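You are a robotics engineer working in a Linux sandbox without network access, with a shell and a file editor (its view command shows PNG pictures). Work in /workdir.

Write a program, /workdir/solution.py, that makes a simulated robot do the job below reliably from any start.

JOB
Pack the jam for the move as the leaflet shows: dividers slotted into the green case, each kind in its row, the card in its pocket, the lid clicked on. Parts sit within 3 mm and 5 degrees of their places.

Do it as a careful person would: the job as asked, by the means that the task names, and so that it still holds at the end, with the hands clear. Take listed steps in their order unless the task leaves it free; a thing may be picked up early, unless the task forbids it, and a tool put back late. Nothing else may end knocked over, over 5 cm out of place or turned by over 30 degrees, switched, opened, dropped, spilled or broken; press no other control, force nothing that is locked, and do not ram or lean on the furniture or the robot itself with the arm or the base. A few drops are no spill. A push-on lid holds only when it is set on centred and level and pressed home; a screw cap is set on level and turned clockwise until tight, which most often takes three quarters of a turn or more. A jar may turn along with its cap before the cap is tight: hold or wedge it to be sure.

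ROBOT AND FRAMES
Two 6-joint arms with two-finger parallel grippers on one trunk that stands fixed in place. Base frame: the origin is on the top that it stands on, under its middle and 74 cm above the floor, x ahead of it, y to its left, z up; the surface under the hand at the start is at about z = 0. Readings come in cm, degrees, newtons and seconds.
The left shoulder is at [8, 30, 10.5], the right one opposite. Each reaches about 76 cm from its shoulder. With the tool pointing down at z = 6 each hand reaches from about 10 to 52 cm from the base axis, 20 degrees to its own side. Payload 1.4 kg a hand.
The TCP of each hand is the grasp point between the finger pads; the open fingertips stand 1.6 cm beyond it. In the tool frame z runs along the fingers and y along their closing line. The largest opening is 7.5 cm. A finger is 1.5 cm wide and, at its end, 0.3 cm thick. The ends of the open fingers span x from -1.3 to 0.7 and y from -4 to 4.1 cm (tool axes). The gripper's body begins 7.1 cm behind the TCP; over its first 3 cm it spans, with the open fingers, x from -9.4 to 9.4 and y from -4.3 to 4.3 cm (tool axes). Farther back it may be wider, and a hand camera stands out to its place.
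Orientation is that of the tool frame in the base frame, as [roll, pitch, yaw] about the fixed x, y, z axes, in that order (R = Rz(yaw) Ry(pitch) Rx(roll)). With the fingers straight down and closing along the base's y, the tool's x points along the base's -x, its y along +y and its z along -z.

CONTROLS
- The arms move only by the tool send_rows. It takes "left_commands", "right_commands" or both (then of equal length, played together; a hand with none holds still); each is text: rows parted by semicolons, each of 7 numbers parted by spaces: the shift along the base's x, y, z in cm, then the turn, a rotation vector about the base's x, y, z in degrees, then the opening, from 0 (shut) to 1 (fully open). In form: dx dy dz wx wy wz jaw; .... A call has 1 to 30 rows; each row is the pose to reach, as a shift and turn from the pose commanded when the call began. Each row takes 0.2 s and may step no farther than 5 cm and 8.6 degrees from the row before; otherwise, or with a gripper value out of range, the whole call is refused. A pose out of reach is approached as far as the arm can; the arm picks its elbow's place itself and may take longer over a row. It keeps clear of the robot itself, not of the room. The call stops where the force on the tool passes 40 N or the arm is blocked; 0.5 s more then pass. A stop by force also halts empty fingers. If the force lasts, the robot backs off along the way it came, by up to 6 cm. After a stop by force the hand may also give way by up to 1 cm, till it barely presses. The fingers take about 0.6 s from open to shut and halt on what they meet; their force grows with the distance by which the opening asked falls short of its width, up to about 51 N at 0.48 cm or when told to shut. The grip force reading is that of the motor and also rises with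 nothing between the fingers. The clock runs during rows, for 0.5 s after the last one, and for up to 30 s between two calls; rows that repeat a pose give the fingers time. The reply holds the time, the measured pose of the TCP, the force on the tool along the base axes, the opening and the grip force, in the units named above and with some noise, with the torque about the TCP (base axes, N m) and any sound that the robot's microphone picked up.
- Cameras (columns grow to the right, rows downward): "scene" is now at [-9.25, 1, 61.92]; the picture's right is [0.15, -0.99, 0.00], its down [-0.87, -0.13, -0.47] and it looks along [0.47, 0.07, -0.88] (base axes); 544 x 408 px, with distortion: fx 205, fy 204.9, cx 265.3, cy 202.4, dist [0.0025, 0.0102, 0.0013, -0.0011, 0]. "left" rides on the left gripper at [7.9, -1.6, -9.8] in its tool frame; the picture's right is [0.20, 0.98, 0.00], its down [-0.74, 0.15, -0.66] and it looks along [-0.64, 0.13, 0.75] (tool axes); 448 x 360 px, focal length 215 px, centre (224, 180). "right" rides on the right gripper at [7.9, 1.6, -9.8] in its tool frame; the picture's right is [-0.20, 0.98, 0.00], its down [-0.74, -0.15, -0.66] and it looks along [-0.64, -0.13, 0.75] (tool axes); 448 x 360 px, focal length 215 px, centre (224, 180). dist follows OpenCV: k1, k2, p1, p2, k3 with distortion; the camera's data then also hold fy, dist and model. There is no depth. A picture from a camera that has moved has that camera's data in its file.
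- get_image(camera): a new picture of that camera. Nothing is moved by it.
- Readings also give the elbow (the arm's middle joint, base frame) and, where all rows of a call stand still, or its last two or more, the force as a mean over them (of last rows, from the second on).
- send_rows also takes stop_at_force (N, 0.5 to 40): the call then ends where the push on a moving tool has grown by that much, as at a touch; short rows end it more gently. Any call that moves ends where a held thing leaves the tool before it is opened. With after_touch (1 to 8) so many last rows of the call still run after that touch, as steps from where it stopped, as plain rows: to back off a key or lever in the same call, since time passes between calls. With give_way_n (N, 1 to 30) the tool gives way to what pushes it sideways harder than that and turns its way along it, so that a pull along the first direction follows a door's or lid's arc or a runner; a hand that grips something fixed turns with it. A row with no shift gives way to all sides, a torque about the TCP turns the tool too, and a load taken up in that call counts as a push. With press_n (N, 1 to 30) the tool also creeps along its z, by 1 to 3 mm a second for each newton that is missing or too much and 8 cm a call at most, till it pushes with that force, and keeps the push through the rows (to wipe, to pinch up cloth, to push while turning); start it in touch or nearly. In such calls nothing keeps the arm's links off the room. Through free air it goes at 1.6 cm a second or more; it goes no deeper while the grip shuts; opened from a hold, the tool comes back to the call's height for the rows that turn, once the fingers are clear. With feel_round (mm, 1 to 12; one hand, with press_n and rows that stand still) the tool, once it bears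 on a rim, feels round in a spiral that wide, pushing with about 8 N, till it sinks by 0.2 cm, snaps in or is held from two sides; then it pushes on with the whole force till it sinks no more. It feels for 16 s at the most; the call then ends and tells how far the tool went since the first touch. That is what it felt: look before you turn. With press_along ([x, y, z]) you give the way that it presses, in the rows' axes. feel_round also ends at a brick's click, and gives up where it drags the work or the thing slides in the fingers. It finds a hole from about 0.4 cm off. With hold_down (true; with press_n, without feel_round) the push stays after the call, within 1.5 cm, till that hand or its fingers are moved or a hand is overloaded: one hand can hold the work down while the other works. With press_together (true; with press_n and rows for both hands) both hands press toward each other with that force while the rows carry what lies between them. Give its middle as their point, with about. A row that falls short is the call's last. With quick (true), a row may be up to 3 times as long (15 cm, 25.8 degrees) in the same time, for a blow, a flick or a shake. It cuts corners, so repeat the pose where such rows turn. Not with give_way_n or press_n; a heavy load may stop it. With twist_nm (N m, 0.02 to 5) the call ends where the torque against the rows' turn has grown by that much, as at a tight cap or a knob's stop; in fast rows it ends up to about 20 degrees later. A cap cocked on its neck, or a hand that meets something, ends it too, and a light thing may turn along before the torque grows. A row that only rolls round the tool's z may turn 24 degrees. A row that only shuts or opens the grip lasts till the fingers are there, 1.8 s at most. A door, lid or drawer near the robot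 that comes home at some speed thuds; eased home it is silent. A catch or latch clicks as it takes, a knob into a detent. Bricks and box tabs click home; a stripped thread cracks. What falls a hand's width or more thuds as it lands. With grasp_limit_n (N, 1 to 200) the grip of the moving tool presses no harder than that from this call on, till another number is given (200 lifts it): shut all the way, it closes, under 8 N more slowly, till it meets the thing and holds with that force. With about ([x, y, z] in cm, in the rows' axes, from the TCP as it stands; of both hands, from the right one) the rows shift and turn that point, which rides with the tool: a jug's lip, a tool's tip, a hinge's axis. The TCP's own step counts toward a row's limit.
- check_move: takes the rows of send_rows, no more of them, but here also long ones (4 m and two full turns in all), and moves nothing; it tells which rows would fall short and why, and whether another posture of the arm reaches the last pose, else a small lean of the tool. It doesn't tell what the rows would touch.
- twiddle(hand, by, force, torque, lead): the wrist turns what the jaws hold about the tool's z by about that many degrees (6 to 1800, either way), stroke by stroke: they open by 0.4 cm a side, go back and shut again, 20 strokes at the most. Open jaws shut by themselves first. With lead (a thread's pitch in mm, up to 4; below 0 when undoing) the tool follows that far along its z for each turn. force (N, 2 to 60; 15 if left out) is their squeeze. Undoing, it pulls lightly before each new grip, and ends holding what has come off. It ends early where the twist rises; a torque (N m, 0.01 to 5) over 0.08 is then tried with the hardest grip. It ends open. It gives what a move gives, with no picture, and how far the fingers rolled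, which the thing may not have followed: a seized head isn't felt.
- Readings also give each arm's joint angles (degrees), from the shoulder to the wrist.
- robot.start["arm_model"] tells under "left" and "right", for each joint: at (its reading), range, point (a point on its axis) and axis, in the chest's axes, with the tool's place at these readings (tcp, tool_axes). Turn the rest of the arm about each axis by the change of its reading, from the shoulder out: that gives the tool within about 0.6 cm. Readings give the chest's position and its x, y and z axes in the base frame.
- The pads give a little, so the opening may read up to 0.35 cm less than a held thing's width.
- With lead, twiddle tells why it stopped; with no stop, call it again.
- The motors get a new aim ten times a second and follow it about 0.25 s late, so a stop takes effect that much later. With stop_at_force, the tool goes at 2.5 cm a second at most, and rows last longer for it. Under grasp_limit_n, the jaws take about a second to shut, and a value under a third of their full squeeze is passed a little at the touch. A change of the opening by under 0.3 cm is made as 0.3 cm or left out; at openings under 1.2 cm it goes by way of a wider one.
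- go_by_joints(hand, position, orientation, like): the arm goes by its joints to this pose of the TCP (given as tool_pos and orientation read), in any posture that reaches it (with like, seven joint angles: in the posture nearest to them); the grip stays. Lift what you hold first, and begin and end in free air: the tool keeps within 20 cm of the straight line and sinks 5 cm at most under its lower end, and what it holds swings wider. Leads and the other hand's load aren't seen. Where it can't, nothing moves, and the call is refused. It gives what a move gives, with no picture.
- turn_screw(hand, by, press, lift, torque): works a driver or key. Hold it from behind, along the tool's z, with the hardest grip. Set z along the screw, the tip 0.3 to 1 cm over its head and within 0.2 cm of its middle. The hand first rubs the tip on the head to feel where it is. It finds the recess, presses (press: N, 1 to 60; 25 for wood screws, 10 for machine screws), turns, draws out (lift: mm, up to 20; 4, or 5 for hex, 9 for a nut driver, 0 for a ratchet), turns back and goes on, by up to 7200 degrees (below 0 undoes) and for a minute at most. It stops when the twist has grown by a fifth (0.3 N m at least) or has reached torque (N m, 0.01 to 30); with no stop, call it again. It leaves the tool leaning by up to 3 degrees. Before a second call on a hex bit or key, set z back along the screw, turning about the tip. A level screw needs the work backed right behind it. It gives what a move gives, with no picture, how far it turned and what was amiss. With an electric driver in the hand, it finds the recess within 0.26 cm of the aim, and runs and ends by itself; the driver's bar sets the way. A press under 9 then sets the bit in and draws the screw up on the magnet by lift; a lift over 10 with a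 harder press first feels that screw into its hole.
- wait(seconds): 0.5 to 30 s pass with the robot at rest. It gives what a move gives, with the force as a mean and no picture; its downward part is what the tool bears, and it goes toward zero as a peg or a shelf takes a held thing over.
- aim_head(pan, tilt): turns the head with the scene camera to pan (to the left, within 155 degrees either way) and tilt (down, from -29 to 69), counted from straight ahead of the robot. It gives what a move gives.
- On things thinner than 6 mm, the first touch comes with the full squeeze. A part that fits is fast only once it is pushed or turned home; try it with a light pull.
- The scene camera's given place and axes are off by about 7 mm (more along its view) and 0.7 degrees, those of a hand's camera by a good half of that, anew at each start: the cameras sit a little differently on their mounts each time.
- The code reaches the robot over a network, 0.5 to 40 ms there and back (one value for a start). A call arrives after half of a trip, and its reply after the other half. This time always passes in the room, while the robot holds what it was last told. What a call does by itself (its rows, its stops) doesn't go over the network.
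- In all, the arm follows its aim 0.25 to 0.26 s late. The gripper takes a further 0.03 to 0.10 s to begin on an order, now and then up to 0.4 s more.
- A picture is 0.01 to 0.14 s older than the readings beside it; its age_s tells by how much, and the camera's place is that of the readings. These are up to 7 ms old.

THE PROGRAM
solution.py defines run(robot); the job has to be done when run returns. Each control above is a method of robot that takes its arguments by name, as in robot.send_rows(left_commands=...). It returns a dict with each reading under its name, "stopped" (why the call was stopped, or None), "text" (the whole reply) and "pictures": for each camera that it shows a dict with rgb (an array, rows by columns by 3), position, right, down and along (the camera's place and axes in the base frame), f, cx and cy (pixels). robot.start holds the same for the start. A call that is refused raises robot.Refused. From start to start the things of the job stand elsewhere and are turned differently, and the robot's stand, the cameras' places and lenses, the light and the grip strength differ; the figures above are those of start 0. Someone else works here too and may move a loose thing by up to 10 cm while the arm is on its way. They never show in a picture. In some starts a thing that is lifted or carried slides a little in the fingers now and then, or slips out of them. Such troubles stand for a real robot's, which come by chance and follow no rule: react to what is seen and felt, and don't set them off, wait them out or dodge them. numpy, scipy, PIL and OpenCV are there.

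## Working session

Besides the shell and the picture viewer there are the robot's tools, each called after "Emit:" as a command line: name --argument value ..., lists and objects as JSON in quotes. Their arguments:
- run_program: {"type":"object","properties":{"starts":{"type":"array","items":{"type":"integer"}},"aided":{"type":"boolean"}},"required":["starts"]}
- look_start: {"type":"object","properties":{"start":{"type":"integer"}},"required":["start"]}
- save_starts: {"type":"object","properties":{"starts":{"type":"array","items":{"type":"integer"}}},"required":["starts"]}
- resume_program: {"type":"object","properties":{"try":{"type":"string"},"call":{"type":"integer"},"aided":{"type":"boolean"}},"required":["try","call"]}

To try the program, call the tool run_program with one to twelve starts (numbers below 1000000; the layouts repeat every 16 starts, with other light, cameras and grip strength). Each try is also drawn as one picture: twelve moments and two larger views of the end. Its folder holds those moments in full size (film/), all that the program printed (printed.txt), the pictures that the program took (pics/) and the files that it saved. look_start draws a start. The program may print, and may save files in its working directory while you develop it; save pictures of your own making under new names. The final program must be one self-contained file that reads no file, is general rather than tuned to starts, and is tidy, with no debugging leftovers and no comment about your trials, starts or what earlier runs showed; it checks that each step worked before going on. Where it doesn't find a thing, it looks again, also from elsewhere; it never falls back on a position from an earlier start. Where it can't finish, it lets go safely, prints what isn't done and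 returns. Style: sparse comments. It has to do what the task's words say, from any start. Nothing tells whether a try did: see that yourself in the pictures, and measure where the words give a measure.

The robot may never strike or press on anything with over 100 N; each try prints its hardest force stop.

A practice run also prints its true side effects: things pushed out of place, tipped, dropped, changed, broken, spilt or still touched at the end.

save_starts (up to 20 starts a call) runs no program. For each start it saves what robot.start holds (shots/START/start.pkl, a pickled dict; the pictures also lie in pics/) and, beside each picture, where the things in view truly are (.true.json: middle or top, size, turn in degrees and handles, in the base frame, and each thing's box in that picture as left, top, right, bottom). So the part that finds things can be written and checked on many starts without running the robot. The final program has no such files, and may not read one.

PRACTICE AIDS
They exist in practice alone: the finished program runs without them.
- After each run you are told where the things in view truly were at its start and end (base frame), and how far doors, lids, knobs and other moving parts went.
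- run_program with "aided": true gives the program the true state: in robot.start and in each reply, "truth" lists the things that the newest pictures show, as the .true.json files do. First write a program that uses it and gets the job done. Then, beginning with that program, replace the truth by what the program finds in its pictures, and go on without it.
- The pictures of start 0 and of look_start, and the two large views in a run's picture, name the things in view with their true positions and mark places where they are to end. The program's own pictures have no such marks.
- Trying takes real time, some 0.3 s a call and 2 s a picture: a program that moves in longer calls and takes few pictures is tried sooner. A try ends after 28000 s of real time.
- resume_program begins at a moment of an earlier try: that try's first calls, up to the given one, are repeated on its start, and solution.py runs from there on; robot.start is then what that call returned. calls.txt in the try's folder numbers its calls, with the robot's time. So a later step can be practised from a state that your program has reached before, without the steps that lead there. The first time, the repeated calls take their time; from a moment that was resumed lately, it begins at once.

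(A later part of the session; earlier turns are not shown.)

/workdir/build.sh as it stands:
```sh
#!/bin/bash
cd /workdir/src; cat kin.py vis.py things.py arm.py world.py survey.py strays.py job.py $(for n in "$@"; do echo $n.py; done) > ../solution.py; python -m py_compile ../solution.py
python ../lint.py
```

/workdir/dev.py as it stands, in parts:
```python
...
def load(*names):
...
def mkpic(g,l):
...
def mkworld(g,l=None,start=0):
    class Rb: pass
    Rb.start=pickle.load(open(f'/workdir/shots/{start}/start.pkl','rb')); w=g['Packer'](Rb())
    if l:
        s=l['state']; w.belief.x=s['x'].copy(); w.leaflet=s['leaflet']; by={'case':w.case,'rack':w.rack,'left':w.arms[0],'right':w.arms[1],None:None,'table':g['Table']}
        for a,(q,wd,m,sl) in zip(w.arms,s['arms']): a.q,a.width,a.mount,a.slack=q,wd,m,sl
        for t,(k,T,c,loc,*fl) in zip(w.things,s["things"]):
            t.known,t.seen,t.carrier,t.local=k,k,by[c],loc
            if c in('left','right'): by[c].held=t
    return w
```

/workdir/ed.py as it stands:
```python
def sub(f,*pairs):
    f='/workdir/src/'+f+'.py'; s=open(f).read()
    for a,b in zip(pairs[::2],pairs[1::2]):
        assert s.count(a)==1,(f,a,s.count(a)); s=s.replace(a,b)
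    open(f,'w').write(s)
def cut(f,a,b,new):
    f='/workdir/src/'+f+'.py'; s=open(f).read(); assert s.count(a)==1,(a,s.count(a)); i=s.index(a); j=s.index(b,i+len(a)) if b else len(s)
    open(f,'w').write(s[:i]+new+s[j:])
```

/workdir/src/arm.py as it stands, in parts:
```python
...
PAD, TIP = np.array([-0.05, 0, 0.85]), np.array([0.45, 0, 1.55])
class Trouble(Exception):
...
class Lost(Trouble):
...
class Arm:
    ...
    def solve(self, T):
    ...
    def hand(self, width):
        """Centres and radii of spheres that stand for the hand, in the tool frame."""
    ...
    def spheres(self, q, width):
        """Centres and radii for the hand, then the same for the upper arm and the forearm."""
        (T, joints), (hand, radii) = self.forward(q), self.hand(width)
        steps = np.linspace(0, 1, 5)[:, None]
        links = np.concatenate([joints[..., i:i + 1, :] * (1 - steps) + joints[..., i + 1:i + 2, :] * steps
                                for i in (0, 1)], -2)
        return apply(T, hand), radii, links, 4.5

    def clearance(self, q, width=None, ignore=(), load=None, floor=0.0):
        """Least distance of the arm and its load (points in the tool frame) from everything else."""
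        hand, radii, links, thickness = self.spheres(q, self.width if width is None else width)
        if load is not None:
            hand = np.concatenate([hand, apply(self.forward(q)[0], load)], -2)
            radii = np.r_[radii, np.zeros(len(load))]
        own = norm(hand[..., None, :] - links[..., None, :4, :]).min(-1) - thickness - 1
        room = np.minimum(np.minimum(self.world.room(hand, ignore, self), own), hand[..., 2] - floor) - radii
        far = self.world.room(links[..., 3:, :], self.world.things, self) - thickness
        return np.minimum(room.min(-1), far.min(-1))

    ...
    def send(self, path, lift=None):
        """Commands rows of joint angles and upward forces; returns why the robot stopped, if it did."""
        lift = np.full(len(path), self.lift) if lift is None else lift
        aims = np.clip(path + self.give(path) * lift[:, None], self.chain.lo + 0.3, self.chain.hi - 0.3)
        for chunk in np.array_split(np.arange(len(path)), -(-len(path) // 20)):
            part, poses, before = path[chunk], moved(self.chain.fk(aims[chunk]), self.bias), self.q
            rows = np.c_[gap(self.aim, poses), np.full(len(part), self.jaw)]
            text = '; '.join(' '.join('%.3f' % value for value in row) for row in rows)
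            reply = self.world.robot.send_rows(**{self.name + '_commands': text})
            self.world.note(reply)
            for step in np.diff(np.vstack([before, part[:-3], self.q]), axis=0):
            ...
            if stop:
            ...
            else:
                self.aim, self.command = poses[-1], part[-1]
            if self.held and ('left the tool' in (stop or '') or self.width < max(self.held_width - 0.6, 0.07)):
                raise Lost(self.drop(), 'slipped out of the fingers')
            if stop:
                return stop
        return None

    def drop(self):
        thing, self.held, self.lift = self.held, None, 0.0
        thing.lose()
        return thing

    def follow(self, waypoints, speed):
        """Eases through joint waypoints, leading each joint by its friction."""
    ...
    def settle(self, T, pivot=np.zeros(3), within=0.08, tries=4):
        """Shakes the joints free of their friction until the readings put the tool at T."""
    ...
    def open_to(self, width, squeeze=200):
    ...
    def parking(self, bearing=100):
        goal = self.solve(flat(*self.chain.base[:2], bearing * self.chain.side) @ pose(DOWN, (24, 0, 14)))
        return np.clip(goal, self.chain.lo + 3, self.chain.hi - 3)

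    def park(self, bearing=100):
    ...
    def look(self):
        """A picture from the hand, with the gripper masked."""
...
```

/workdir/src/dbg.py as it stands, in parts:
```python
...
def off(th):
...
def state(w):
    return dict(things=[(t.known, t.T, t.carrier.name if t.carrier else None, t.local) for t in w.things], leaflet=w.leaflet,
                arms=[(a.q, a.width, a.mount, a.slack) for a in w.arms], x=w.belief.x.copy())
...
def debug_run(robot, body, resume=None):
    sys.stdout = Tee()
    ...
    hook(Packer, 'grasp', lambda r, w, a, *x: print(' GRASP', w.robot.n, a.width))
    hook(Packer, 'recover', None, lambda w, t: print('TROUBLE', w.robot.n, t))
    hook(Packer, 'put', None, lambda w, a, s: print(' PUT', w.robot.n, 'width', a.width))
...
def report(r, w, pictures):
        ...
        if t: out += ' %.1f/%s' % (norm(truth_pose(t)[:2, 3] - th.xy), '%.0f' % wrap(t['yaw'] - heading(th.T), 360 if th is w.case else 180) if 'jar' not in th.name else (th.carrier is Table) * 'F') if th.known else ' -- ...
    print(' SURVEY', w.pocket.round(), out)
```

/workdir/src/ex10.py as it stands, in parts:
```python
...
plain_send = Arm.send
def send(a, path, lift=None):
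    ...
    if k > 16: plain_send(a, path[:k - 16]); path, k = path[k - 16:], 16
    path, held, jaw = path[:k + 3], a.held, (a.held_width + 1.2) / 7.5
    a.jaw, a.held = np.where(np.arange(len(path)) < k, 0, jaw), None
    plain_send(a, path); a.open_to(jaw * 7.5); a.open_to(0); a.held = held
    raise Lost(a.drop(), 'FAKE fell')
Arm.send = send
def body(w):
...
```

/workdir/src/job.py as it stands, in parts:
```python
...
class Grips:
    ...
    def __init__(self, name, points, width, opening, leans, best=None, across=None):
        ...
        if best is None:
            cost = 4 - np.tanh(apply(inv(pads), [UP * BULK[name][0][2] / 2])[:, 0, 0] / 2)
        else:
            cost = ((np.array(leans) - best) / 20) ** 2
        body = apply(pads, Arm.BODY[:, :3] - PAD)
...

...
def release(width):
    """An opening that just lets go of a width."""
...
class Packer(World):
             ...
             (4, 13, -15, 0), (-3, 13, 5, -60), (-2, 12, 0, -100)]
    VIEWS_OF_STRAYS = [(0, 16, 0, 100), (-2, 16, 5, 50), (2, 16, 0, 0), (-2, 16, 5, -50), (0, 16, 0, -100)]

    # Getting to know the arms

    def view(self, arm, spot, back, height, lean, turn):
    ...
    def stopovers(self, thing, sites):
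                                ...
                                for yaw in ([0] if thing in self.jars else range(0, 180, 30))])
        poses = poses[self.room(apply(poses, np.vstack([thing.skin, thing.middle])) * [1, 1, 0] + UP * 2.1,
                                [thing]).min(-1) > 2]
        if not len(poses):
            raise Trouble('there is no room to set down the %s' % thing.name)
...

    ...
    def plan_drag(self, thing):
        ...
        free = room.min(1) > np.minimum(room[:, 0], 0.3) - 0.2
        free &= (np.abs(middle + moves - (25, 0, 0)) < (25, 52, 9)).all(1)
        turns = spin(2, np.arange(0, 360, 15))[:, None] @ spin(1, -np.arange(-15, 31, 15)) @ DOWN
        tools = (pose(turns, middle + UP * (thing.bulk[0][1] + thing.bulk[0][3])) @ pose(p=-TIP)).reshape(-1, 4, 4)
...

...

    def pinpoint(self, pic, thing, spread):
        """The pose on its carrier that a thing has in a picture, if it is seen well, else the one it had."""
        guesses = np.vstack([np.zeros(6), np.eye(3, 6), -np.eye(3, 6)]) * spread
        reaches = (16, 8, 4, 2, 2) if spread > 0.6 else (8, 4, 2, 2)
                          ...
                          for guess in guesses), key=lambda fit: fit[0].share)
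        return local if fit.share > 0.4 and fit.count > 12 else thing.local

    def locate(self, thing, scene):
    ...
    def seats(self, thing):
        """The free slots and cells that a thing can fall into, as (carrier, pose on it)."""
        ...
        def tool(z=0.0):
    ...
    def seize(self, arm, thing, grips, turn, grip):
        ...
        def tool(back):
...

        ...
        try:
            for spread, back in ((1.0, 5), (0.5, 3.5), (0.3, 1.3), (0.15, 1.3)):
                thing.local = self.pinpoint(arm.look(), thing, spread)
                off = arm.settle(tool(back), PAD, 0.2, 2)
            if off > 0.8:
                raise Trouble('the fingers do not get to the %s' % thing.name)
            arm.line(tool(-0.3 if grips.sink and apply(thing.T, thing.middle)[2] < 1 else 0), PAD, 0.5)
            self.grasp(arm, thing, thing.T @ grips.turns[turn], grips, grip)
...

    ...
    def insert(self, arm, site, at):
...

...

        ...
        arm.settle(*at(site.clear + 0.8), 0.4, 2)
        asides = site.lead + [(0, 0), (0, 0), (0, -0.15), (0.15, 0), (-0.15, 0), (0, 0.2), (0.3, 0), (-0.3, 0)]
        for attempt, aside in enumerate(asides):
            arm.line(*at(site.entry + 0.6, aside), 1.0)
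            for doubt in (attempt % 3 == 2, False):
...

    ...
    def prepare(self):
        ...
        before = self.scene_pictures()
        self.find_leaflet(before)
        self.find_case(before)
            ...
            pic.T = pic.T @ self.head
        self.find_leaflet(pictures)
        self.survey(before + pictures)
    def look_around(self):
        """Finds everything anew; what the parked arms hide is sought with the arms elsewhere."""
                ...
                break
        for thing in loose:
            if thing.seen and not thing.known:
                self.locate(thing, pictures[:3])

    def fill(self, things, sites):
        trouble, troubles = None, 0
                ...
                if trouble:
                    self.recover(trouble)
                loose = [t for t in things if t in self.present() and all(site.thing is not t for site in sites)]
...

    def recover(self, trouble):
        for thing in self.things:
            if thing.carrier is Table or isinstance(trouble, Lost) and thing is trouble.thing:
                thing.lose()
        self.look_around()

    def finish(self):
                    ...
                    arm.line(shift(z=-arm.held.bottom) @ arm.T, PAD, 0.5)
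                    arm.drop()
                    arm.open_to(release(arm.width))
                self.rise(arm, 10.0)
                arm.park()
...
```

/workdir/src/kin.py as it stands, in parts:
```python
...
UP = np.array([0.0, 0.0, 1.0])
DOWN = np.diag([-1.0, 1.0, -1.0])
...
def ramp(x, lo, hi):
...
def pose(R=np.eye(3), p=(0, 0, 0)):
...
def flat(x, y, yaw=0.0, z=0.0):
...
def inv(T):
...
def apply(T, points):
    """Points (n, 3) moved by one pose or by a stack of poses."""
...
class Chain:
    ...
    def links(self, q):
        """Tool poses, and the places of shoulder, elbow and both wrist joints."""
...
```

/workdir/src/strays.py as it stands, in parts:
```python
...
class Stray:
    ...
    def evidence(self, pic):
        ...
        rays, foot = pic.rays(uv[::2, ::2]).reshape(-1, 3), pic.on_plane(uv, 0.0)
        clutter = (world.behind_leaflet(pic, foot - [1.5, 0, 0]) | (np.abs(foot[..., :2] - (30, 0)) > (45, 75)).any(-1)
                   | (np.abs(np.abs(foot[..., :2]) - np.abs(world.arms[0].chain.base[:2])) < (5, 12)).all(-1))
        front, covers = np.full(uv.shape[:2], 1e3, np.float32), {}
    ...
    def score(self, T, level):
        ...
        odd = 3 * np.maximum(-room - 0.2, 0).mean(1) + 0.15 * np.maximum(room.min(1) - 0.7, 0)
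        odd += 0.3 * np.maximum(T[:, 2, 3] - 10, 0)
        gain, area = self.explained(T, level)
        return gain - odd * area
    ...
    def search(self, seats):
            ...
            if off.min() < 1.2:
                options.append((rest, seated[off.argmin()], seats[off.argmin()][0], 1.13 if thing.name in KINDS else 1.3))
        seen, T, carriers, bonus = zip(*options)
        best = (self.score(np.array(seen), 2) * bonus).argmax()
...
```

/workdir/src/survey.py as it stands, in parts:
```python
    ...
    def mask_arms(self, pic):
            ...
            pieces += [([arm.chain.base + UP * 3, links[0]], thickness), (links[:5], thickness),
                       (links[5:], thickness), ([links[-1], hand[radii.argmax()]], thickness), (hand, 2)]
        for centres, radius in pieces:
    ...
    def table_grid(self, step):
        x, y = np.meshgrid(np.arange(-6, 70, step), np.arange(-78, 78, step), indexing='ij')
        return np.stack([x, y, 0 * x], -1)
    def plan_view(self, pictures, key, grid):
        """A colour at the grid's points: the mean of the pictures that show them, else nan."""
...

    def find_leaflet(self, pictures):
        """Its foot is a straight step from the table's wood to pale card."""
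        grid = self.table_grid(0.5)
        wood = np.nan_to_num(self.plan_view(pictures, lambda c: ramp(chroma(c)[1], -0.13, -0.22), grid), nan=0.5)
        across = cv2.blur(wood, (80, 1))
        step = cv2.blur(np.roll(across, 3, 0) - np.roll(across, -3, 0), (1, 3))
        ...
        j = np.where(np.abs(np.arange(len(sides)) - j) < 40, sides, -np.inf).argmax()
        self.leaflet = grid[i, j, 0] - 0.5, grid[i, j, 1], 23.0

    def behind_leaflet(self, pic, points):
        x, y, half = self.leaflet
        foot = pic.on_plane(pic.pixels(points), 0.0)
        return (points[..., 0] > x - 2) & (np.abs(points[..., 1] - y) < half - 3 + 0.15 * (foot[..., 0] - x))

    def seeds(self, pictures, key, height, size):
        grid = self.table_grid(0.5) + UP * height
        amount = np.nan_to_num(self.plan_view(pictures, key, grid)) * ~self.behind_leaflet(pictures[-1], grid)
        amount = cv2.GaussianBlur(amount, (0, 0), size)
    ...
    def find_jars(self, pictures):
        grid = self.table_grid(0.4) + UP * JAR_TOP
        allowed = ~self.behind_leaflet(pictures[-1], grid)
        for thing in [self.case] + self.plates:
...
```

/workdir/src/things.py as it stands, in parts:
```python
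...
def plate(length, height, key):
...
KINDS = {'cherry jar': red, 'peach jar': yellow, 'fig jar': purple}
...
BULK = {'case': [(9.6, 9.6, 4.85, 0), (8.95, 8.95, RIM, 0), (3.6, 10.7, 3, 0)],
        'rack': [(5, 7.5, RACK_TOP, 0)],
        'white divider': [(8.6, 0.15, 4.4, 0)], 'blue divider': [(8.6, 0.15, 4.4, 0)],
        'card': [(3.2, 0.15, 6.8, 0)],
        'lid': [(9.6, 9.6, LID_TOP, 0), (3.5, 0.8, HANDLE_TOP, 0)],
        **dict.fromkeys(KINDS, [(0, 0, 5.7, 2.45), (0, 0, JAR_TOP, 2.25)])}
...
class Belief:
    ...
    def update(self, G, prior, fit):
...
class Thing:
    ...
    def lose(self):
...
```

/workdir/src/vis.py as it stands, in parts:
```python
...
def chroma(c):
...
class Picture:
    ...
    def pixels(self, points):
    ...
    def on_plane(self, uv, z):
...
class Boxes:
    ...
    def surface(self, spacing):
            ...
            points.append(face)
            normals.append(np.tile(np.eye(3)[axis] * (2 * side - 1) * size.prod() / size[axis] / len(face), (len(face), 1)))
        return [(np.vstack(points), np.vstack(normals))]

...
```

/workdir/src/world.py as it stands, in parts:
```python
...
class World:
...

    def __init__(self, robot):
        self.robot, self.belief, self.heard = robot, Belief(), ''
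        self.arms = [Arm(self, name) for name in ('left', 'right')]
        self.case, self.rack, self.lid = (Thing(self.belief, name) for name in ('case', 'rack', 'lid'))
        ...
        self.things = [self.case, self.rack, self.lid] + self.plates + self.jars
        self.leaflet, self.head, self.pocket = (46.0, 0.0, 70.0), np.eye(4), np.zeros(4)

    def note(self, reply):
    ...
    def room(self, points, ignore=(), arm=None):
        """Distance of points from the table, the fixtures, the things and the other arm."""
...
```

View /workdir/v/a.png

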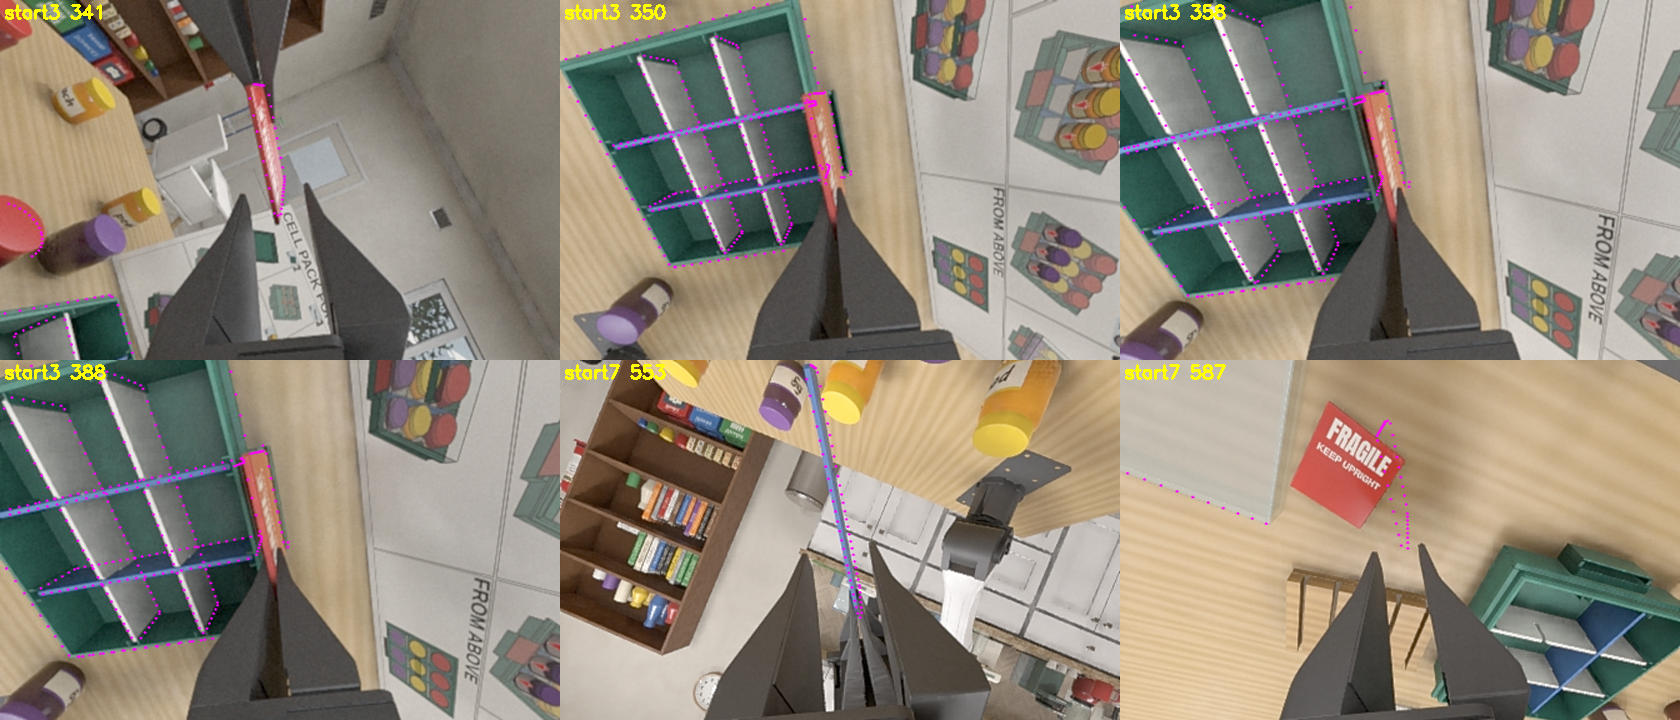

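```bash
cd /workdir && grep -nE "SHOULDER|WRIST|TOOL" src/kin.py | head -5; grep -nE "^def (hue|chroma|ramp|pale)" -A4 src/vis.py; cat > e1.py <<'EOF'
from ed import *
sub('survey',
'''    def find_leaflet(self, pictures):
        """Its foot is a straight step from the table's wood to pale card."""
        grid = self.table_grid(0.5)
        wood = np.nan_to_num(self.plan_view(pictures, lambda c: ramp(chroma(c)[1], -0.13, -0.22), grid), nan=0.5)
''','''    def find_table(self, pictures):
        """Its sides are where the wood ends; the leaflet's foot is a straight step from wood to pale card."""
        grid = self.table_grid(0.5)
        wood = np.nan_to_num(self.plan_view(pictures, lambda c: ramp(chroma(c)[1], -0.13, -0.22), grid), nan=0.5)
''',
'''        self.leaflet = grid[i, j, 0] - 0.5, grid[i, j, 1], 23.0
''','''        self.leaflet = grid[i, j, 0] - 0.5, grid[i, j, 1], 23.0
        tint = self.plan_view(pictures, lambda c: chroma(c)[1], grid)
        alike = np.abs(tint - np.nanmedian(tint[np.abs(grid[..., 1]) < 35])) < 0.11
        total = np.cumsum(np.where(np.isnan(tint), 0, alike - 0.25).sum(0))
        self.sides = grid[0, [total[:len(total) // 2].argmin(), total.argmax()], 1]

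    def on_table(self, points, margin=0.0):
        limits = np.c_[grid_limits, self.sides]
        return ((points[..., :2] > limits[0] + margin) & (points[..., :2] < limits[1] - margin)).all(-1)
'''.replace('np.c_[grid_limits, self.sides]','np.c_[self.DEPTH, self.sides]'),
"x, y = np.meshgrid(np.arange(-6, 70, step), np.arange(-78, 78, step), indexing='ij')",
"x, y = np.meshgrid(np.arange(*self.DEPTH, step), np.arange(-88, 88, step), indexing='ij')",
'''    def behind_leaflet(self, pic, points):
        x, y, half = self.leaflet
        foot = pic.on_plane(pic.pixels(points), 0.0)
        return (points[..., 0] > x - 2) & (np.abs(points[..., 1] - y) < half - 3 + 0.15 * (foot[..., 0] - x))
''','''    def in_the_open(self, pic, points):
        """Whether points are over the table and not behind the leaflet."""
        x, y, half = self.leaflet
        foot = pic.on_plane(pic.pixels(points), 0.0)
        behind = (points[..., 0] > x - 2) & (np.abs(points[..., 1] - y) < half - 3 + 0.15 * (foot[..., 0] - x))
        return self.on_table(points) & ~behind
''',
"* ~self.behind_leaflet(pictures[-1], grid)", "* self.in_the_open(pictures[-1], grid)",
"allowed = ~self.behind_leaflet(pictures[-1], grid)", "allowed = self.in_the_open(pictures[-1], grid)",
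"""                       (links[5:], thickness), ([links[-1], hand[radii.argmax()]], thickness), (hand, 2)]""",
"""                       (links[5:10], thickness), ([links[9], hand[radii.argmax()]], thickness), (hand, 2)]""")
sub('world',
"""
    def __init__(self, robot):
""","""    DEPTH = (-6, 70)

    def __init__(self, robot):
""",
"        self.leaflet, self.head, self.pocket = (46.0, 0.0, 70.0), np.eye(4), np.zeros(4)\n",
"        self.leaflet, self.sides = (46.0, 0.0, 70.0), (-88.0, 88.0)\n        self.head, self.pocket = np.eye(4), np.zeros(4)\n")
sub('strays',
"""        clutter = (world.behind_leaflet(pic, foot - [1.5, 0, 0]) | (np.abs(foot[..., :2] - (30, 0)) > (45, 75)).any(-1)
""","""        clutter = (~world.in_the_open(pic, foot - [1.5, 0, 0]) | ~world.on_table(foot, 1.5)
""",
"        odd += 0.3 * np.maximum(T[:, 2, 3] - 10, 0)\n",
"        odd += 0.3 * np.maximum(T[:, 2, 3] - 10, 0) + ~self.world.on_table(T[:, :3, 3])\n",
"""                options.append((rest, seated[off.argmin()], seats[off.argmin()][0], 1.13 if thing.name in KINDS else 1.3))
""","""                i = off.argmin()
                options.append((rest, seated[i], seats[i][0], 1.13 if thing.name in KINDS else 1.3))
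""")
sub('arm',
"for the upper arm and the forearm.", "for the upper arm, the forearm and the wrist.",
"for i in (0, 1)], -2)", "for i in range(3)], -2)",
"self.world.room(links[..., 3:, :], self.world.things, self) - thickness", "self.world.room(links[..., 3:, :], ignore, self) - thickness",
"""            if self.held and ('left the tool' in (stop or '') or self.width < max(self.held_width - 0.6, 0.07)):
                raise Lost(self.drop(), 'slipped out of the fingers')
""","""            for arm in self.world.arms:
                told = arm is self and 'left the tool' in (stop or '')
                if arm.held and (told or arm.width < max(arm.held_width - 0.6, 0.07)):
                    raise Lost(arm.drop(), 'slipped out of the fingers')
""",
"""        thing.lose()
        return thing
""","""        thing.lose()
        self.open_to(self.width + 1.4)
        return thing
""",
"""        goal = self.solve(flat(*self.chain.base[:2], bearing * self.chain.side) @ pose(DOWN, (24, 0, 14)))
        return np.clip(goal, self.chain.lo + 3, self.chain.hi - 3)
""",'''        """Out of the way; a load stays over the table."""
        T = flat(*self.chain.base[:2], np.linspace(bearing, 0, 11) * self.chain.side) @ pose(DOWN, (24, 0, 14))
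        fit = self.world.on_table(T[:, :3, 3], 11) | (not self.held) | (np.arange(11) == 10)
        return np.clip(self.solve(T[fit.argmax()]), self.chain.lo + 3, self.chain.hi - 3)
''')
sub('job',
"self.find_leaflet(before)", "self.find_table(before)", "self.find_leaflet(pictures)", "self.find_table(pictures)",
"""        poses = poses[self.room(apply(poses, np.vstack([thing.skin, thing.middle])) * [1, 1, 0] + UP * 2.1,
                                [thing]).min(-1) > 2]
""","""        feet = apply(poses, np.vstack([thing.skin, thing.middle])) * [1, 1, 0] + UP * 2.1
        poses = poses[(self.room(feet, [thing]).min(-1) > 2) & self.on_table(feet, 3).all(-1)]
""",
"        free &= (np.abs(middle + moves - (25, 0, 0)) < (25, 52, 9)).all(1)\n", "        free &= self.on_table(middle + moves, 8)\n",
'''    def pinpoint(self, pic, thing, spread):
        """The pose on its carrier that a thing has in a picture, if it is seen well, else the one it had."""
''','''    def pinpoint(self, pic, thing, spread, otherwise=None):
        """The pose on its carrier that a thing has in a picture; if it is not seen well, the one it had."""
''',
"""        return local if fit.share > 0.4 and fit.count > 12 else thing.local
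""","""        if fit.share > 0.4 and fit.count > 12:
            return local
        if otherwise is None:
            return thing.local
        thing.local = otherwise
        return self.pinpoint(pic, thing, 0.7)
""",
"""        try:
            for spread, back in ((1.0, 5), (0.5, 3.5), (0.3, 1.3), (0.15, 1.3)):
                thing.local = self.pinpoint(arm.look(), thing, spread)
""","""        first = thing.local
        try:
            for spread, back in ((1.0, 5), (0.5, 3.5), (0.3, 1.3), (0.15, 1.3)):
                thing.local = self.pinpoint(arm.look(), thing, spread, first if spread == 0.5 else None)
""",
"""        asides = site.lead + [(0, 0), (0, 0), (0, -0.15), (0.15, 0), (-0.15, 0), (0, 0.2), (0.3, 0), (-0.3, 0)]
        for attempt, aside in enumerate(asides):
""","""        for attempt, aside in enumerate(site.lead + self.ASIDES):
""",
"""    VIEWS_OF_STRAYS = [(0, 16, 0, 100), (-2, 16, 5, 50), (2, 16, 0, 0), (-2, 16, 5, -50), (0, 16, 0, -100)]
""","""    VIEWS_OF_STRAYS = [(0, 16, 0, 100), (-2, 16, 5, 50), (2, 16, 0, 0), (-2, 16, 5, -50), (0, 16, 0, -100)]
    ASIDES = [(0, 0), (0, 0), (0, -0.15), (0, 0.15), (0.15, 0), (-0.15, 0), (0.15, 0.2), (-0.15, 0.2),
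              (0.3, 0), (-0.3, 0), (0, 0.3), (0.15, -0.2), (-0.15, -0.2)]
""",
"""        for thing in loose:
            if thing.seen and not thing.known:
""","""        for thing in loose:
            if thing.carrier is self.rack and self.rack.seen and not self.rack.known:
                thing.lose()
            if thing.seen and not thing.known:
""",
"self.recover(trouble)", "self.recover(trouble, things)",
"""    def recover(self, trouble):
        for thing in self.things:
            if thing.carrier is Table or isinstance(trouble, Lost) and thing is trouble.thing:
                thing.lose()
        self.look_around()
""","""    def recover(self, trouble, things):
        lost = [thing for thing in self.things if thing.carrier is Table]
        if isinstance(trouble, Lost) and trouble.thing is self.rack:
            others = any(plate.carrier is self.rack for plate in self.plates if plate not in things)
            lost += things + [self.rack] * others
        elif isinstance(trouble, Lost):
            lost.append(trouble.thing)
        for thing in lost:
            thing.lose()
        self.look_around()
""",
"""                    arm.drop()
                    arm.open_to(release(arm.width))
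""","""                    arm.drop()
""")
sub('dbg', "lambda w, t: print('TROUBLE'", "lambda w, t, *a: print('TROUBLE'", "leaflet=w.leaflet,", "leaflet=w.leaflet, sides=w.sides,", "print(' SURVEY', w.pocket.round(), out)", "print(' SURVEY', w.pocket.round(), w.sides, out)")
sub('ex10', "    raise Lost(a.drop(), 'FAKE fell')\n", "    if a.width > 0.1: print('FAKE slid', a.world.robot.n); return plain_send(a, rest) if len(rest) else None\n    raise Lost(a.drop(), 'FAKE fell')\n",
"    path, held, jaw = path[:k + 3], a.held,", "    rest, path, held, jaw = path[k + 3:], path[:k + 3], a.held,")
EOF
python e1.py; sed -i "s/w.leaflet=s\['leaflet'\];/w.leaflet=s['leaflet']; w.sides=s.get('sides',w.sides);/" dev.py
cat > t38.py <<'EOF'
from dev import *
g=load('kin','vis','things','arm','world','survey','strays','job'); globals().update(g)
for f in sorted(glob.glob('runs/0[12][0-9]_*/log00.pkl'))[-50:]:
    L=pickle.load(open(f,'rb')); S=[l for l in L if l['tag']=='scene'][:6]
    if len(S)<6: continue
    w=mkworld(g,S[-1]); out=[]
    for k in (S[:3],S[3:]): w.find_table([mkpic(g,l) for l in k]); out+=[w.sides,np.diff(w.sides)]
    print(f[6:8]+'_'+f[14:].split('/')[0],*out[2:],out[0]-out[2],np.subtract(w.leaflet,S[-1]['state']['leaflet'])[:2],end=' | ')
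EOF
python t38.py
```

```text
97:    SHOULDER, UPPER, FOREARM, WRIST = (2.0, 0, 10.5), 26.4, (24.5, 0, 6.0), 7.4
98:    TOOL = np.array([4.4, 0, 16.63])
113:        points = [self.base + R @ self.SHOULDER]
114:        for i, link in enumerate([(0, 0, self.UPPER), self.FOREARM, (self.WRIST, 0, 0)]):
117:        return pose(R, points[-1] + R @ self.TOOL), np.stack(points, -2)
5:def chroma(c):
6-    return np.log((c[..., 0] + 6) / (c[..., 1] + 6)), np.log((c[..., 2] + 6) / (c[..., 1] + 6))
7-
8-
9-def green(c):
--
35:def pale(c):
36-    r, b = chroma(c)
37-    return ramp(b, -0.34, -0.12) * ramp(np.abs(r - 0.05), 0.3, 0.15) * ramp(b, 0.15, 0.05)
38-
39-
40:def hue(c):
41-    """Any change of this marks an edge."""
42-    return np.stack(chroma(c) + (0.5 * bright(c),), -1) * 1.5
43-
44-
15_3 [-81.5  54. ] [135.5] [12.  0.] [0.  0.5] | 15_4 [-88.   45.5] [133.5] [3.5 0. ] [ 0. -2.] | 15_5 [-88.   44.5] [132.5] [7. 0.] [ 0.5 -3. ] | 15_6 [-68.5  66. ] [134.5] [9. 0.] [ 0. -1.] | 17_2 [-88.  45.] [133.] [7. 0.] [ 0.  -4.5] | 17_9 [-42.5  87.5] [130.] [ 0.5 -0.5] [ 0. 11.] | 18_2 [-88.  45.] [133.] [7. 0.] [ 0.  -3.5] | 18_6 [-68.5  66. ] [134.5] [9. 0.] [ 0. -1.] | 18_9 [-42.5  87.5] [130.] [ 0.5 -0.5] [ 0.  10.5] | 19_10 [-76.5  65. ] [141.5] [15.5 -0.5] [0. 1.] | 19_11 [-82.5  55.5] [138.] [11.  0.] [ 0. -3.] | 19_12 [-78.5  63.5] [142.] [17.   0.5] [0.  0.5] | 19_13 [-76.   60.5] [136.5] [12.  0.] [ 0. -1.] | 19_14 [-76.5  68. ] [144.5] [18.  1.] [0. 0.] | 19_15 [-73.5  65.5] [139.] [ 13.5 -18. ] [ 0.  -1.5] | 19_7 [-88.   43.5] [131.5] [3. 0.] [ 0.  -3.5] | 19_8 [-85.   56.5] [141.5] [13.  0.] [-0.5 -3.5] | 20_11 [-82.5  55.5] [138.] [11.  0.] [0. 0.] | 20_7 [-88.   43.5] [131.5] [3.5 0. ] [0. 0.] | 20_9 [-42.5  87.5] [130.] [ 0.5 -0.5] [0. 0.] | 21_0 [-88.  39.] [127.] [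 36.  -11.5] [0. 0.] | 21_1 [-88.  45.] [133.] [2.5 0. ] [0. 0.] | 21_11 [-82.5  55.5] [138.] [11.  0.] [0. 0.] | 21_3 [-81.  54.] [135.] [12.  0.] [0. 0.] | 21_4 [-88.   45.5] [133.5] [4.5 0. ] [ 0.  -0.5] | 21_5 [-88.   44.5] [132.5] [7. 0.] [-19. -65.] | 22_0 [-88.  39.] [127.] [ 36.  -11.5] [0. 0.] | 22_1 [-88.  45.] [133.] [2.5 0. ] [0. 0.] | 22_11 [-82.5  55.5] [138.] [11.  0.] [0. 0.] | 22_3 [-81.  54.] [135.] [12.  0.] [0. 0.] | 22_4 [-88.   45.5] [133.5] [4.5 0. ] [ 0.  -0.5] | 22_5 [-88.   44.5] [132.5] [7. 0.] [0.5 0. ] | 23_0 [-88.  39.] [127.] [ 36.  -11.5] [ 0.  -0.5] | 23_11 [-82.5  55.5] [138.] [11.  0.] [0. 0.] | 23_2 [-88.  45.] [133.] [7. 0.] [ 0.  -0.5] | 23_3 [-81.  54.] [135.] [12.  0.] [0. 0.] | 23_5 [-88.   44.5] [132.5] [7. 0.] [0.5 0. ] | 23_6 [-61.  66.] [127.] [1.5 0. ] [0. 0.] | 24_0 [-88.  39.] [127.] [ 36.  -11.5] [ 0.  -0.5] | 24_1 [-88.  45.] [133.] [2.5 0. ] [0. 0.] | 24_3 [-81.  54.] [135.] [11.5  0. ] [0. 0.] | 24_4 [-88.   45.5] [133.5] [6.5 0. ] [ 0.  -0.5] | 24_5 [-88.   44.5] [132.5] [7. 0.] [0.5 0. ] | 24_9 [-42.5  87.5] [130.] [ 0.5 -0.5] [0. 0.] | 25_10 [-77.  65.] [142.] [16.  -0.5] [0. 0.] | 25_2 [-88.  45.] [133.] [6.5 0. ] [ 0.  -0.5] | 25_3 [-81.  54.] [135.] [11.5  0. ] [0. 0.] | 25_6 [-67.5  66. ] [133.5] [8. 0.] [0. 0.] | 25_7 [-88.   43.5] [131.5] [3.5 0. ] [0. 0.] | 25_8 [-85.   56.5] [141.5] [13.  0.] [-0.5 -1. ] | 
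```

```bash
cd /workdir && cat > e1.py <<'EOF'
from ed import *
cut('survey', "        tint = self.plan_view(pictures, lambda c: chroma(c)[1], grid)", "    def on_table(", """        tint, y = self.plan_view(pictures, lambda c: chroma(c)[1], grid), grid[0, 3:-3, 1]
        outward = np.median(np.nan_to_num(tint[:, 6:] - tint[:, :-6]), 0) * np.sign(y)
        self.sides = [y[(outward * (side * y > 35)).argmax()] for side in (-1, 1)]

""")
sub('survey', "np.arange(-88, 88, step)", "np.arange(-90, 90, step)")
sub('world', "(-88.0, 88.0)", "(-90.0, 90.0)")
EOF
python e1.py; sed -i 's/print(f\[6:8\].*/print(f[6:8]+"_"+f[14:].split("\/")[0],np.array(out[2]),*out[3],np.abs(np.subtract(out[0],out[2])).max(),end=" | ")/' t38.py; python t38.py
```

```text
15_3 [-69.   53.5] 122.5 30.5 | 15_4 [-42.5  45. ] 87.5 41.5 | 15_5 [-40.5  44.5] 85.0 40.0 | 15_6 [-59.5  65.5] 125.0 1.0 | 17_2 [-37.   44.5] 81.5 43.5 | 17_9 [-42.  40.] 82.0 46.5 | 18_2 [-36.5  44.5] 81.0 44.0 | 18_6 [-59.5  65.5] 125.0 1.0 | 18_9 [-41.5  40. ] 81.5 46.5 | 19_10 [-60.   64.5] 124.5 0.5 | 19_11 [-70.   55.5] 125.5 19.0 | 19_12 [-61.5  63.5] 125.0 0.5 | 19_13 [-62.5  59.5] 122.0 1.0 | 19_14 [-58.5  67.5] 126.0 30.0 | 19_15 [-59.5  64.5] 124.0 0.5 | 19_7 [-42.   43.5] 85.5 39.5 | 19_8 [-72.   55.5] 127.5 32.5 | 20_11 [-70.   55.5] 125.5 19.0 | 20_7 [-42.   43.5] 85.5 39.0 | 20_9 [-41.5  40. ] 81.5 46.5 | 21_0 [-51.   73.5] 124.5 37.5 | 21_1 [-35.5  45. ] 80.5 46.0 | 21_11 [-70.   55.5] 125.5 16.0 | 21_3 [-68.5  53.5] 122.0 30.5 | 21_4 [-42.  45.] 87.0 41.5 | 21_5 [-40.5  44.5] 85.0 39.5 | 22_0 [-51.  56.] 107.0 37.5 | 22_1 [-35.5  45. ] 80.5 46.0 | 22_11 [-70.   55.5] 125.5 19.0 | 22_3 [-68.5  53.5] 122.0 30.5 | 22_4 [-42.5  45. ] 87.5 41.5 | 22_5 [-40.5  44.5] 85.0 39.5 | 23_0 [-51.5  73.5] 125.0 37.0 | 23_11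 [-70.   55.5] 125.5 19.0 | 23_2 [-37.5  44.5] 82.0 43.0 | 23_3 [-68.5  53.5] 122.0 31.5 | 23_5 [-40.   44.5] 84.5 40.0 | 23_6 [-59.5  65.5] 125.0 0.5 | 24_0 [-51.5  73. ] 124.5 37.0 | 24_1 [-35.5  45. ] 80.5 46.0 | 24_3 [-68.5  53.5] 122.0 31.0 | 24_4 [-42.5  45. ] 87.5 41.5 | 24_5 [-40.5  44.5] 85.0 39.5 | 24_9 [-41.5  40. ] 81.5 46.5 | 25_10 [-60.   64.5] 124.5 1.0 | 25_2 [-37.   44.5] 81.5 43.5 | 25_3 [-69.   53.5] 122.5 31.0 | 25_6 [-59.5  65.5] 125.0 0.5 | 25_7 [-42.   43.5] 85.5 39.5 | 25_8 [-71.5  55.5] 127.0 16.0 | 
```

```bash
cd /workdir && cat > e1.py <<'EOF'
from ed import *
cut('survey', "        tint, y = self.plan_view(pictures, lambda c: chroma(c)[1], grid)", "    def on_table(", """        tint, span = self.plan_view(pictures, lambda c: chroma(c)[1], grid), 2 * self.WIDTH
        step = np.clip(np.nan_to_num(tint[:, 6:] - tint[:, :-6]), -0.12, 0.12).mean(0)
        self.sides = grid[0, 3 + (step[span:] - step[:-span]).argmax(), 1] + np.array([0, self.WIDTH])

""")
sub('world', "DEPTH = (-6, 70)", "DEPTH, WIDTH = (-6, 70), 125")
EOF
python e1.py; sed -i 's/\*out\[3\],np/np/' t38.py; python t38.py
```

```text
15_3 [-70.5  54.5] 1.0 | 15_4 [-81.  44.] 0.0 | 15_5 [-81.  44.] 0.0 | 15_6 [-59.5  65.5] 0.5 | 17_2 [-81.  44.] 0.0 | 17_9 [-42.5  82.5] 2.5 | 18_2 [-81.  44.] 0.0 | 18_6 [-59.5  65.5] 0.5 | 18_9 [-42.5  82.5] 2.5 | 19_10 [-60.  65.] 0.5 | 19_11 [-70.  55.] 0.0 | 19_12 [-61.5  63.5] 0.0 | 19_13 [-64.  61.] 0.5 | 19_14 [-58.5  66.5] 1.0 | 19_15 [-59.5  65.5] 0.5 | 19_7 [-82.  43.] 0.5 | 19_8 [-71.  54.] 0.0 | 20_11 [-70.  55.] 0.0 | 20_7 [-82.  43.] 0.5 | 20_9 [-42.  83.] 2.0 | 21_0 [-51.  74.] 0.0 | 21_1 [-81.  44.] 0.5 | 21_11 [-70.  55.] 0.0 | 21_3 [-70.5  54.5] 1.0 | 21_4 [-81.  44.] 0.0 | 21_5 [-81.5  43.5] 0.5 | 22_0 [-51.  74.] 0.0 | 22_1 [-81.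  44.] 0.5 | 22_11 [-70.  55.] 0.0 | 22_3 [-70.  55.] 0.5 | 22_4 [-81.  44.] 0.0 | 22_5 [-81.  44.] 0.0 | 23_0 [-51.  74.] 1.0 | 23_11 [-70.  55.] 0.0 | 23_2 [-81.  44.] 0.0 | 23_3 [-70.  55.] 0.5 | 23_5 [-81.5  43.5] 0.5 | 23_6 [-59.5  65.5] 0.5 | 24_0 [-51.  74.] 1.0 | 24_1 [-81.  44.] 0.5 | 24_3 [-70.  55.] 0.5 | 24_4 [-81.  44.] 0.0 | 24_5 [-81.  44.] 0.0 | 24_9 [-42.  83.] 2.0 | 25_10 [-60.  65.] 1.0 | 25_2 [-81.  44.] 0.0 | 25_3 [-70.  55.] 0.5 | 25_6 [-59.5  65.5] 0.5 | 25_7 [-82.  43.] 0.5 | 25_8 [-71.  54.] 0.0 | 
```

```bash
cd /workdir && awk '/^LOCATED 401/,/^TROUBLE 418/;/^LOCATED 551/,/^TROUBLE 573/' runs/025_start10/debug.txt | cut -c1-150; grep -hE "^RESCUE .* 2 \[ *-?[057]\. +0\. +2\.[24]\]" -A13 runs/02[2345]*/debug.txt | grep -E "RESCUE|GRASP|DROP|TROUBLE" | cut -c1-70 | paste -sd' ' | sed 's/RESCUE/\nR/g' | cut -c1-150; python show.py 025_start10:411,415,568
```

```text
LOCATED 401 peach jar (array([49.4, 69.1,  2.4]), array([0., 1., 0.]), 'table') | true [-26.38 -34.35   0.95] tilt 0/90
 CKPT 401
RESCUE 4.3 right 2 [-5.   0.   2.2] tilt 150
  407 pin white divider 1.00 [-0.35 -0.09 -0.06 -0.2   0.02  0.4 ] | true [ 0.03 -0.43  0.05] tilt 90/90
  settle 0.06 lift 0.56 [0. 0. 0.]
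  409 pin white divider 0.50 [-0.1  -0.02 -0.08  0.36  0.04 -0.25] | true [ 0.12 -0.78 -0.04] tilt 90/90
  settle 0.09 lift 0.49 [0. 0. 0.]
  411 pin white divider 0.30 [ 0.05  0.01 -0.02 -0.06 -0.    0.07] | true [ 0.21 -0.87 -0.07] tilt 90/90
  settle 0.13 lift 0.37 [0. 0. 0.]
  413 pin white divider 0.15 [-0.11 -0.06  0.15  0.13  0.06  0.22] | true [ 0.23 -0.82 -0.06] tilt 90/90
  settle 0.10 lift 0.08 [0. 0. 0.]
 GRASP 416 4.32
STOP 418 stopped in row 5 (right hand): the held thing left the tool; the comma
drop from [16.76 10.95  8.34]
DROP 418 right white divider [18.95 11.13  0.  ] pad [18.51 16.24  9.22]
TROUBLE 418 the white divider slipped out of the fingers
LOCATED 551 fig jar (array([26.2, 14.9,  2.4]), array([0., 1., 0.]), 'table') | true [ 0.44 -0.79 -0.05] tilt 90/90
 CKPT 551
RESCUE 5.5 left 2 [-7.   0.   2.2] tilt 150
  555 pin white divider 1.00 [-0.22 -0.45 -0.73 -0.82  0.3  -0.38] | true [ 0.11 -0.5   0.05] tilt 90/90
  settle 1.33 lift -13.02 [-0.3 -0.3 -0.3]
  559 pin white divider 0.50 [ 0.03 -0.1   0.09 -0.06  0.12  0.3 ] | true [ 0.85 -0.31  0.46] tilt 90/89
  settle 1.64 lift -28.28 [-0.6  -0.26 -0.6 ]
  563 pin white divider 0.30 [ 0.18 -0.23  0.04 -0.11  0.2   0.14] | true [ 0.76 -0.44  0.56] tilt 90/89
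  settle 0.44 lift -7.37 [-0.3  -0.45 -0.9 ]
  567 pin white divider 0.15 [-0.36  0.09  0.23  0.03 -0.92 -0.15] | true [ 0.71 -0.63  0.78] tilt 90/89
  settle 0.26 lift -1.48 [-0.04 -0.45 -1.05]
 GRASP 572 3.91
drop from [17.04 11.14  0.82]
DROP 573 left white divider [19.23 11.08  0.  ] pad [19.35 17.56  1.93]
TROUBLE 573 the white divider slipped out of the fingers

R right 2 [0.  0.  2.4] tilt 167 TROUBLE 504 the card is not where it was 
R right 2 [0.  0.  2.4] tilt 165  GRASP 534 6.35 
R 3.9 left 2 [7.  0.  2.2] tilt 164  GRASP 107 4.32 
R 3.5 left 2 [7.  0.  2.2] tilt 159  GRASP 195 4.37 
R 3.7 left 2 [7.  0.  2.2] tilt 164  GRASP 281 4.34 
R 3.7 left 2 [7.  0.  2.2] tilt 164  GRASP 317 4.34 
R 3.8 left 2 [7.  0.  2.2] tilt 165  GRASP 351 4.34 
R 4.8 left 2 [0.  0.  2.4] tilt 178  GRASP 594 6.32 
R 3.8 right 2 [-5.   0.   2.2] tilt 162  GRASP 171 4.35 
R 3.7 right 2 [-7.   0.   2.2] tilt 165  GRASP 285 4.38 
R 6.5 right 2 [0.  0.  2.4] tilt 159  GRASP 550 6.35 
R 3.7 right 2 [-7.   0.   2.2] tilt 124 TROUBLE 103 the white divider is not where it was 
R 4.0 right 2 [7.  0.  2.2] tilt 161 TROUBLE 138 the white divider is not where it was 
R 5.7 right 2 [7.  0.  2.2] tilt 163 TROUBLE 170 the white divider is not where it was 
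R 5.8 right 2 [7.  0.  2.2] tilt 161 
R 4.5 right 2 [7.  0.  2.2] tilt 178  GRASP 102 4.35 
R 8.2 right 2 [-5.   0.   2.2] tilt 148  GRASP 197 4.08 DROP 199 right white divider [ 25.29 -25.14   0.  ] pad [ 20.34 -25.1  TROUBLE 199 the white d
R 4.1 right 2 [7.  0.  2.2] tilt 178 TROUBLE 242 the white divider is not where it was 
R 5.2 right 2 [7.  0.  2.2] tilt 172 TROUBLE 286 the white divider is not where it was 
R 3.9 right 2 [7.  0.  2.2] tilt 173 
R 4.1 right 2 [5.  0.  2.2] tilt 163  GRASP 165 4.39 
R 5.1 left 2 [-7.   0.   2.2] tilt 172 TROUBLE 134 the white divider is not where it was 
R 5.1 left 2 [-7.   0.   2.2] tilt 164  GRASP 106 4.64 
R 3.5 left 2 [-5.   0.   2.2] tilt 158 TROUBLE 172 the white divider is not where it was 
R 4.3 right 2 [-5.   0.   2.2] tilt 150  GRASP 416 4.32 DROP 418 right white divider [18.95 11.13  0.  ] pad [18.51 16.24  9.2 TROUBLE 418 the white d
R 5.5 left 2 [-7.   0.   2.2] tilt 150  GRASP 572 3.91 DROP 573 left white divider [19.23 11.08  0.  ] pad [19.35 17.56  1.93 TROUBLE 573 the white di
R 4.7 left 2 [7.  0.  2.2] tilt 165 TROUBLE 732 the left arm has no free way 
R 4.7 left 2 [7.  0.  2.2] tilt 165  GRASP 847 0.22 DROP 852 right blue divider [34.68 -8.62  0.  ] pad [33.42 -8.76 14.42 
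R 4.6 right 2 [0.  0.  2.4] tilt 178  GRASP 1334 6.35 
R 4.5 left 2 [-7.   0.   2.2] tilt 129  GRASP 187 4.37 
R 5.0 right 2 [-7.   0.   2.2] tilt 154  GRASP 100 4.2 
R 3.3 right 2 [7.  0.  2.2] tilt 166  GRASP 529 4.33
```

View /workdir/v/a.png

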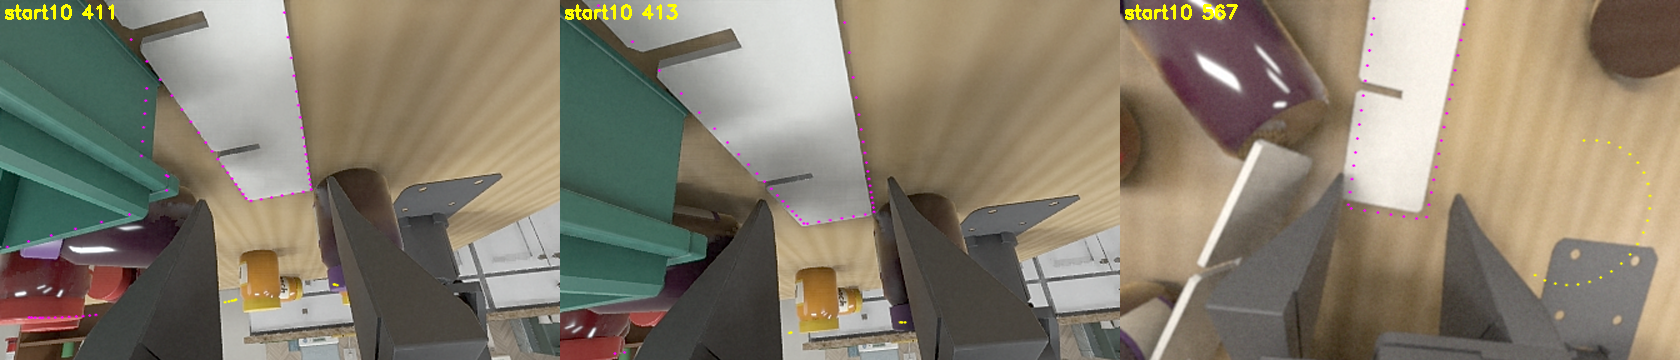

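```bash
cd /workdir && cat > e1.py <<'EOF'
from ed import *
sub('job',
"""            cost = 4 - np.tanh(apply(inv(pads), [UP * BULK[name][0][2] / 2])[:, 0, 0] / 2)
""","""            cost = 4 - np.tanh(apply(inv(pads), [UP * BULK[name][0][2] / 2])[:, 0, 0] / 2)
            cost += 0 if across is None else np.array([(lean / 22) ** 4 for _, _, lean in ways])
""",
"""                off = arm.settle(tool(back), PAD, 0.2, 2)
            if off > 0.8:
                raise Trouble('the fingers do not get to the %s' % thing.name)
""","""                if arm.settle(tool(back), PAD, 0.2, 2) > (0.8 if spread < 0.2 else 1.2):
                    raise Trouble('the fingers do not get to the %s' % thing.name)
""")
sub('vis',
"""            normals.append(np.tile(np.eye(3)[axis] * (2 * side - 1) * size.prod() / size[axis] / len(face), (len(face), 1)))
""","""            area = size.prod() / size[axis] / len(face)
            normals.append(np.tile(np.eye(3)[axis] * (2 * side - 1) * area, (len(face), 1)))
""")
EOF
python e1.py; grep -n "normals = \[wall" -B6 -A6 src/vis.py; cat > src/ex11.py <<'EOF'
CHANCE, ROWS, SEED, SKIP = {**dict.fromkeys(KINDS, 0.4), 'lid': 0.7}, (0.5, 24), 2, []
EOF
./build.sh dbg ex6 ex10 ex11; cp -r src old/src_026
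```

```text
288-        parts = []
289-        for radius, z0, z1, end in zip(self.radius, self.z0, self.z1, (-1, 1)):
290-            ring = spin(2, 360 * middles(2 * np.pi * radius, spacing))[:, :, 0]
291-            wall = (ring * radius + UP * (z0 + (z1 - z0) * middles(z1 - z0, spacing))[:, None, None]).reshape(-1, 3)
292-            count = int(np.pi * (radius / spacing) ** 2)
293-            disc = spin(2, 137.5 * np.arange(count))[:, :, 0] * radius * np.sqrt(middles(count, 1))[:, None]
294:            normals = [wall * [1, 1, 0] * 2 * np.pi * (z1 - z0) / len(wall), 0 * disc + UP * end * np.pi * radius ** 2 / count]
295-            parts.append((np.vstack([wall, disc + UP * (z1 if end > 0 else z0)]), np.vstack(normals)))
296-        return parts
297-
298-    def outline(self, pic, T, close):
299-        eye, ring = inv(T)[:3, 3], spin(2, np.arange(0, 360, 5))[:, :, 0]
300-        top, neck, radius = self.z1[-1], self.z0[-1], self.radius[-1]
ATTR? w sum 288
ATTR? fit argmax 839
LONG 434             normals = [wall * [1, 1, 0] * 2 * np.pi * (z1 - 
```

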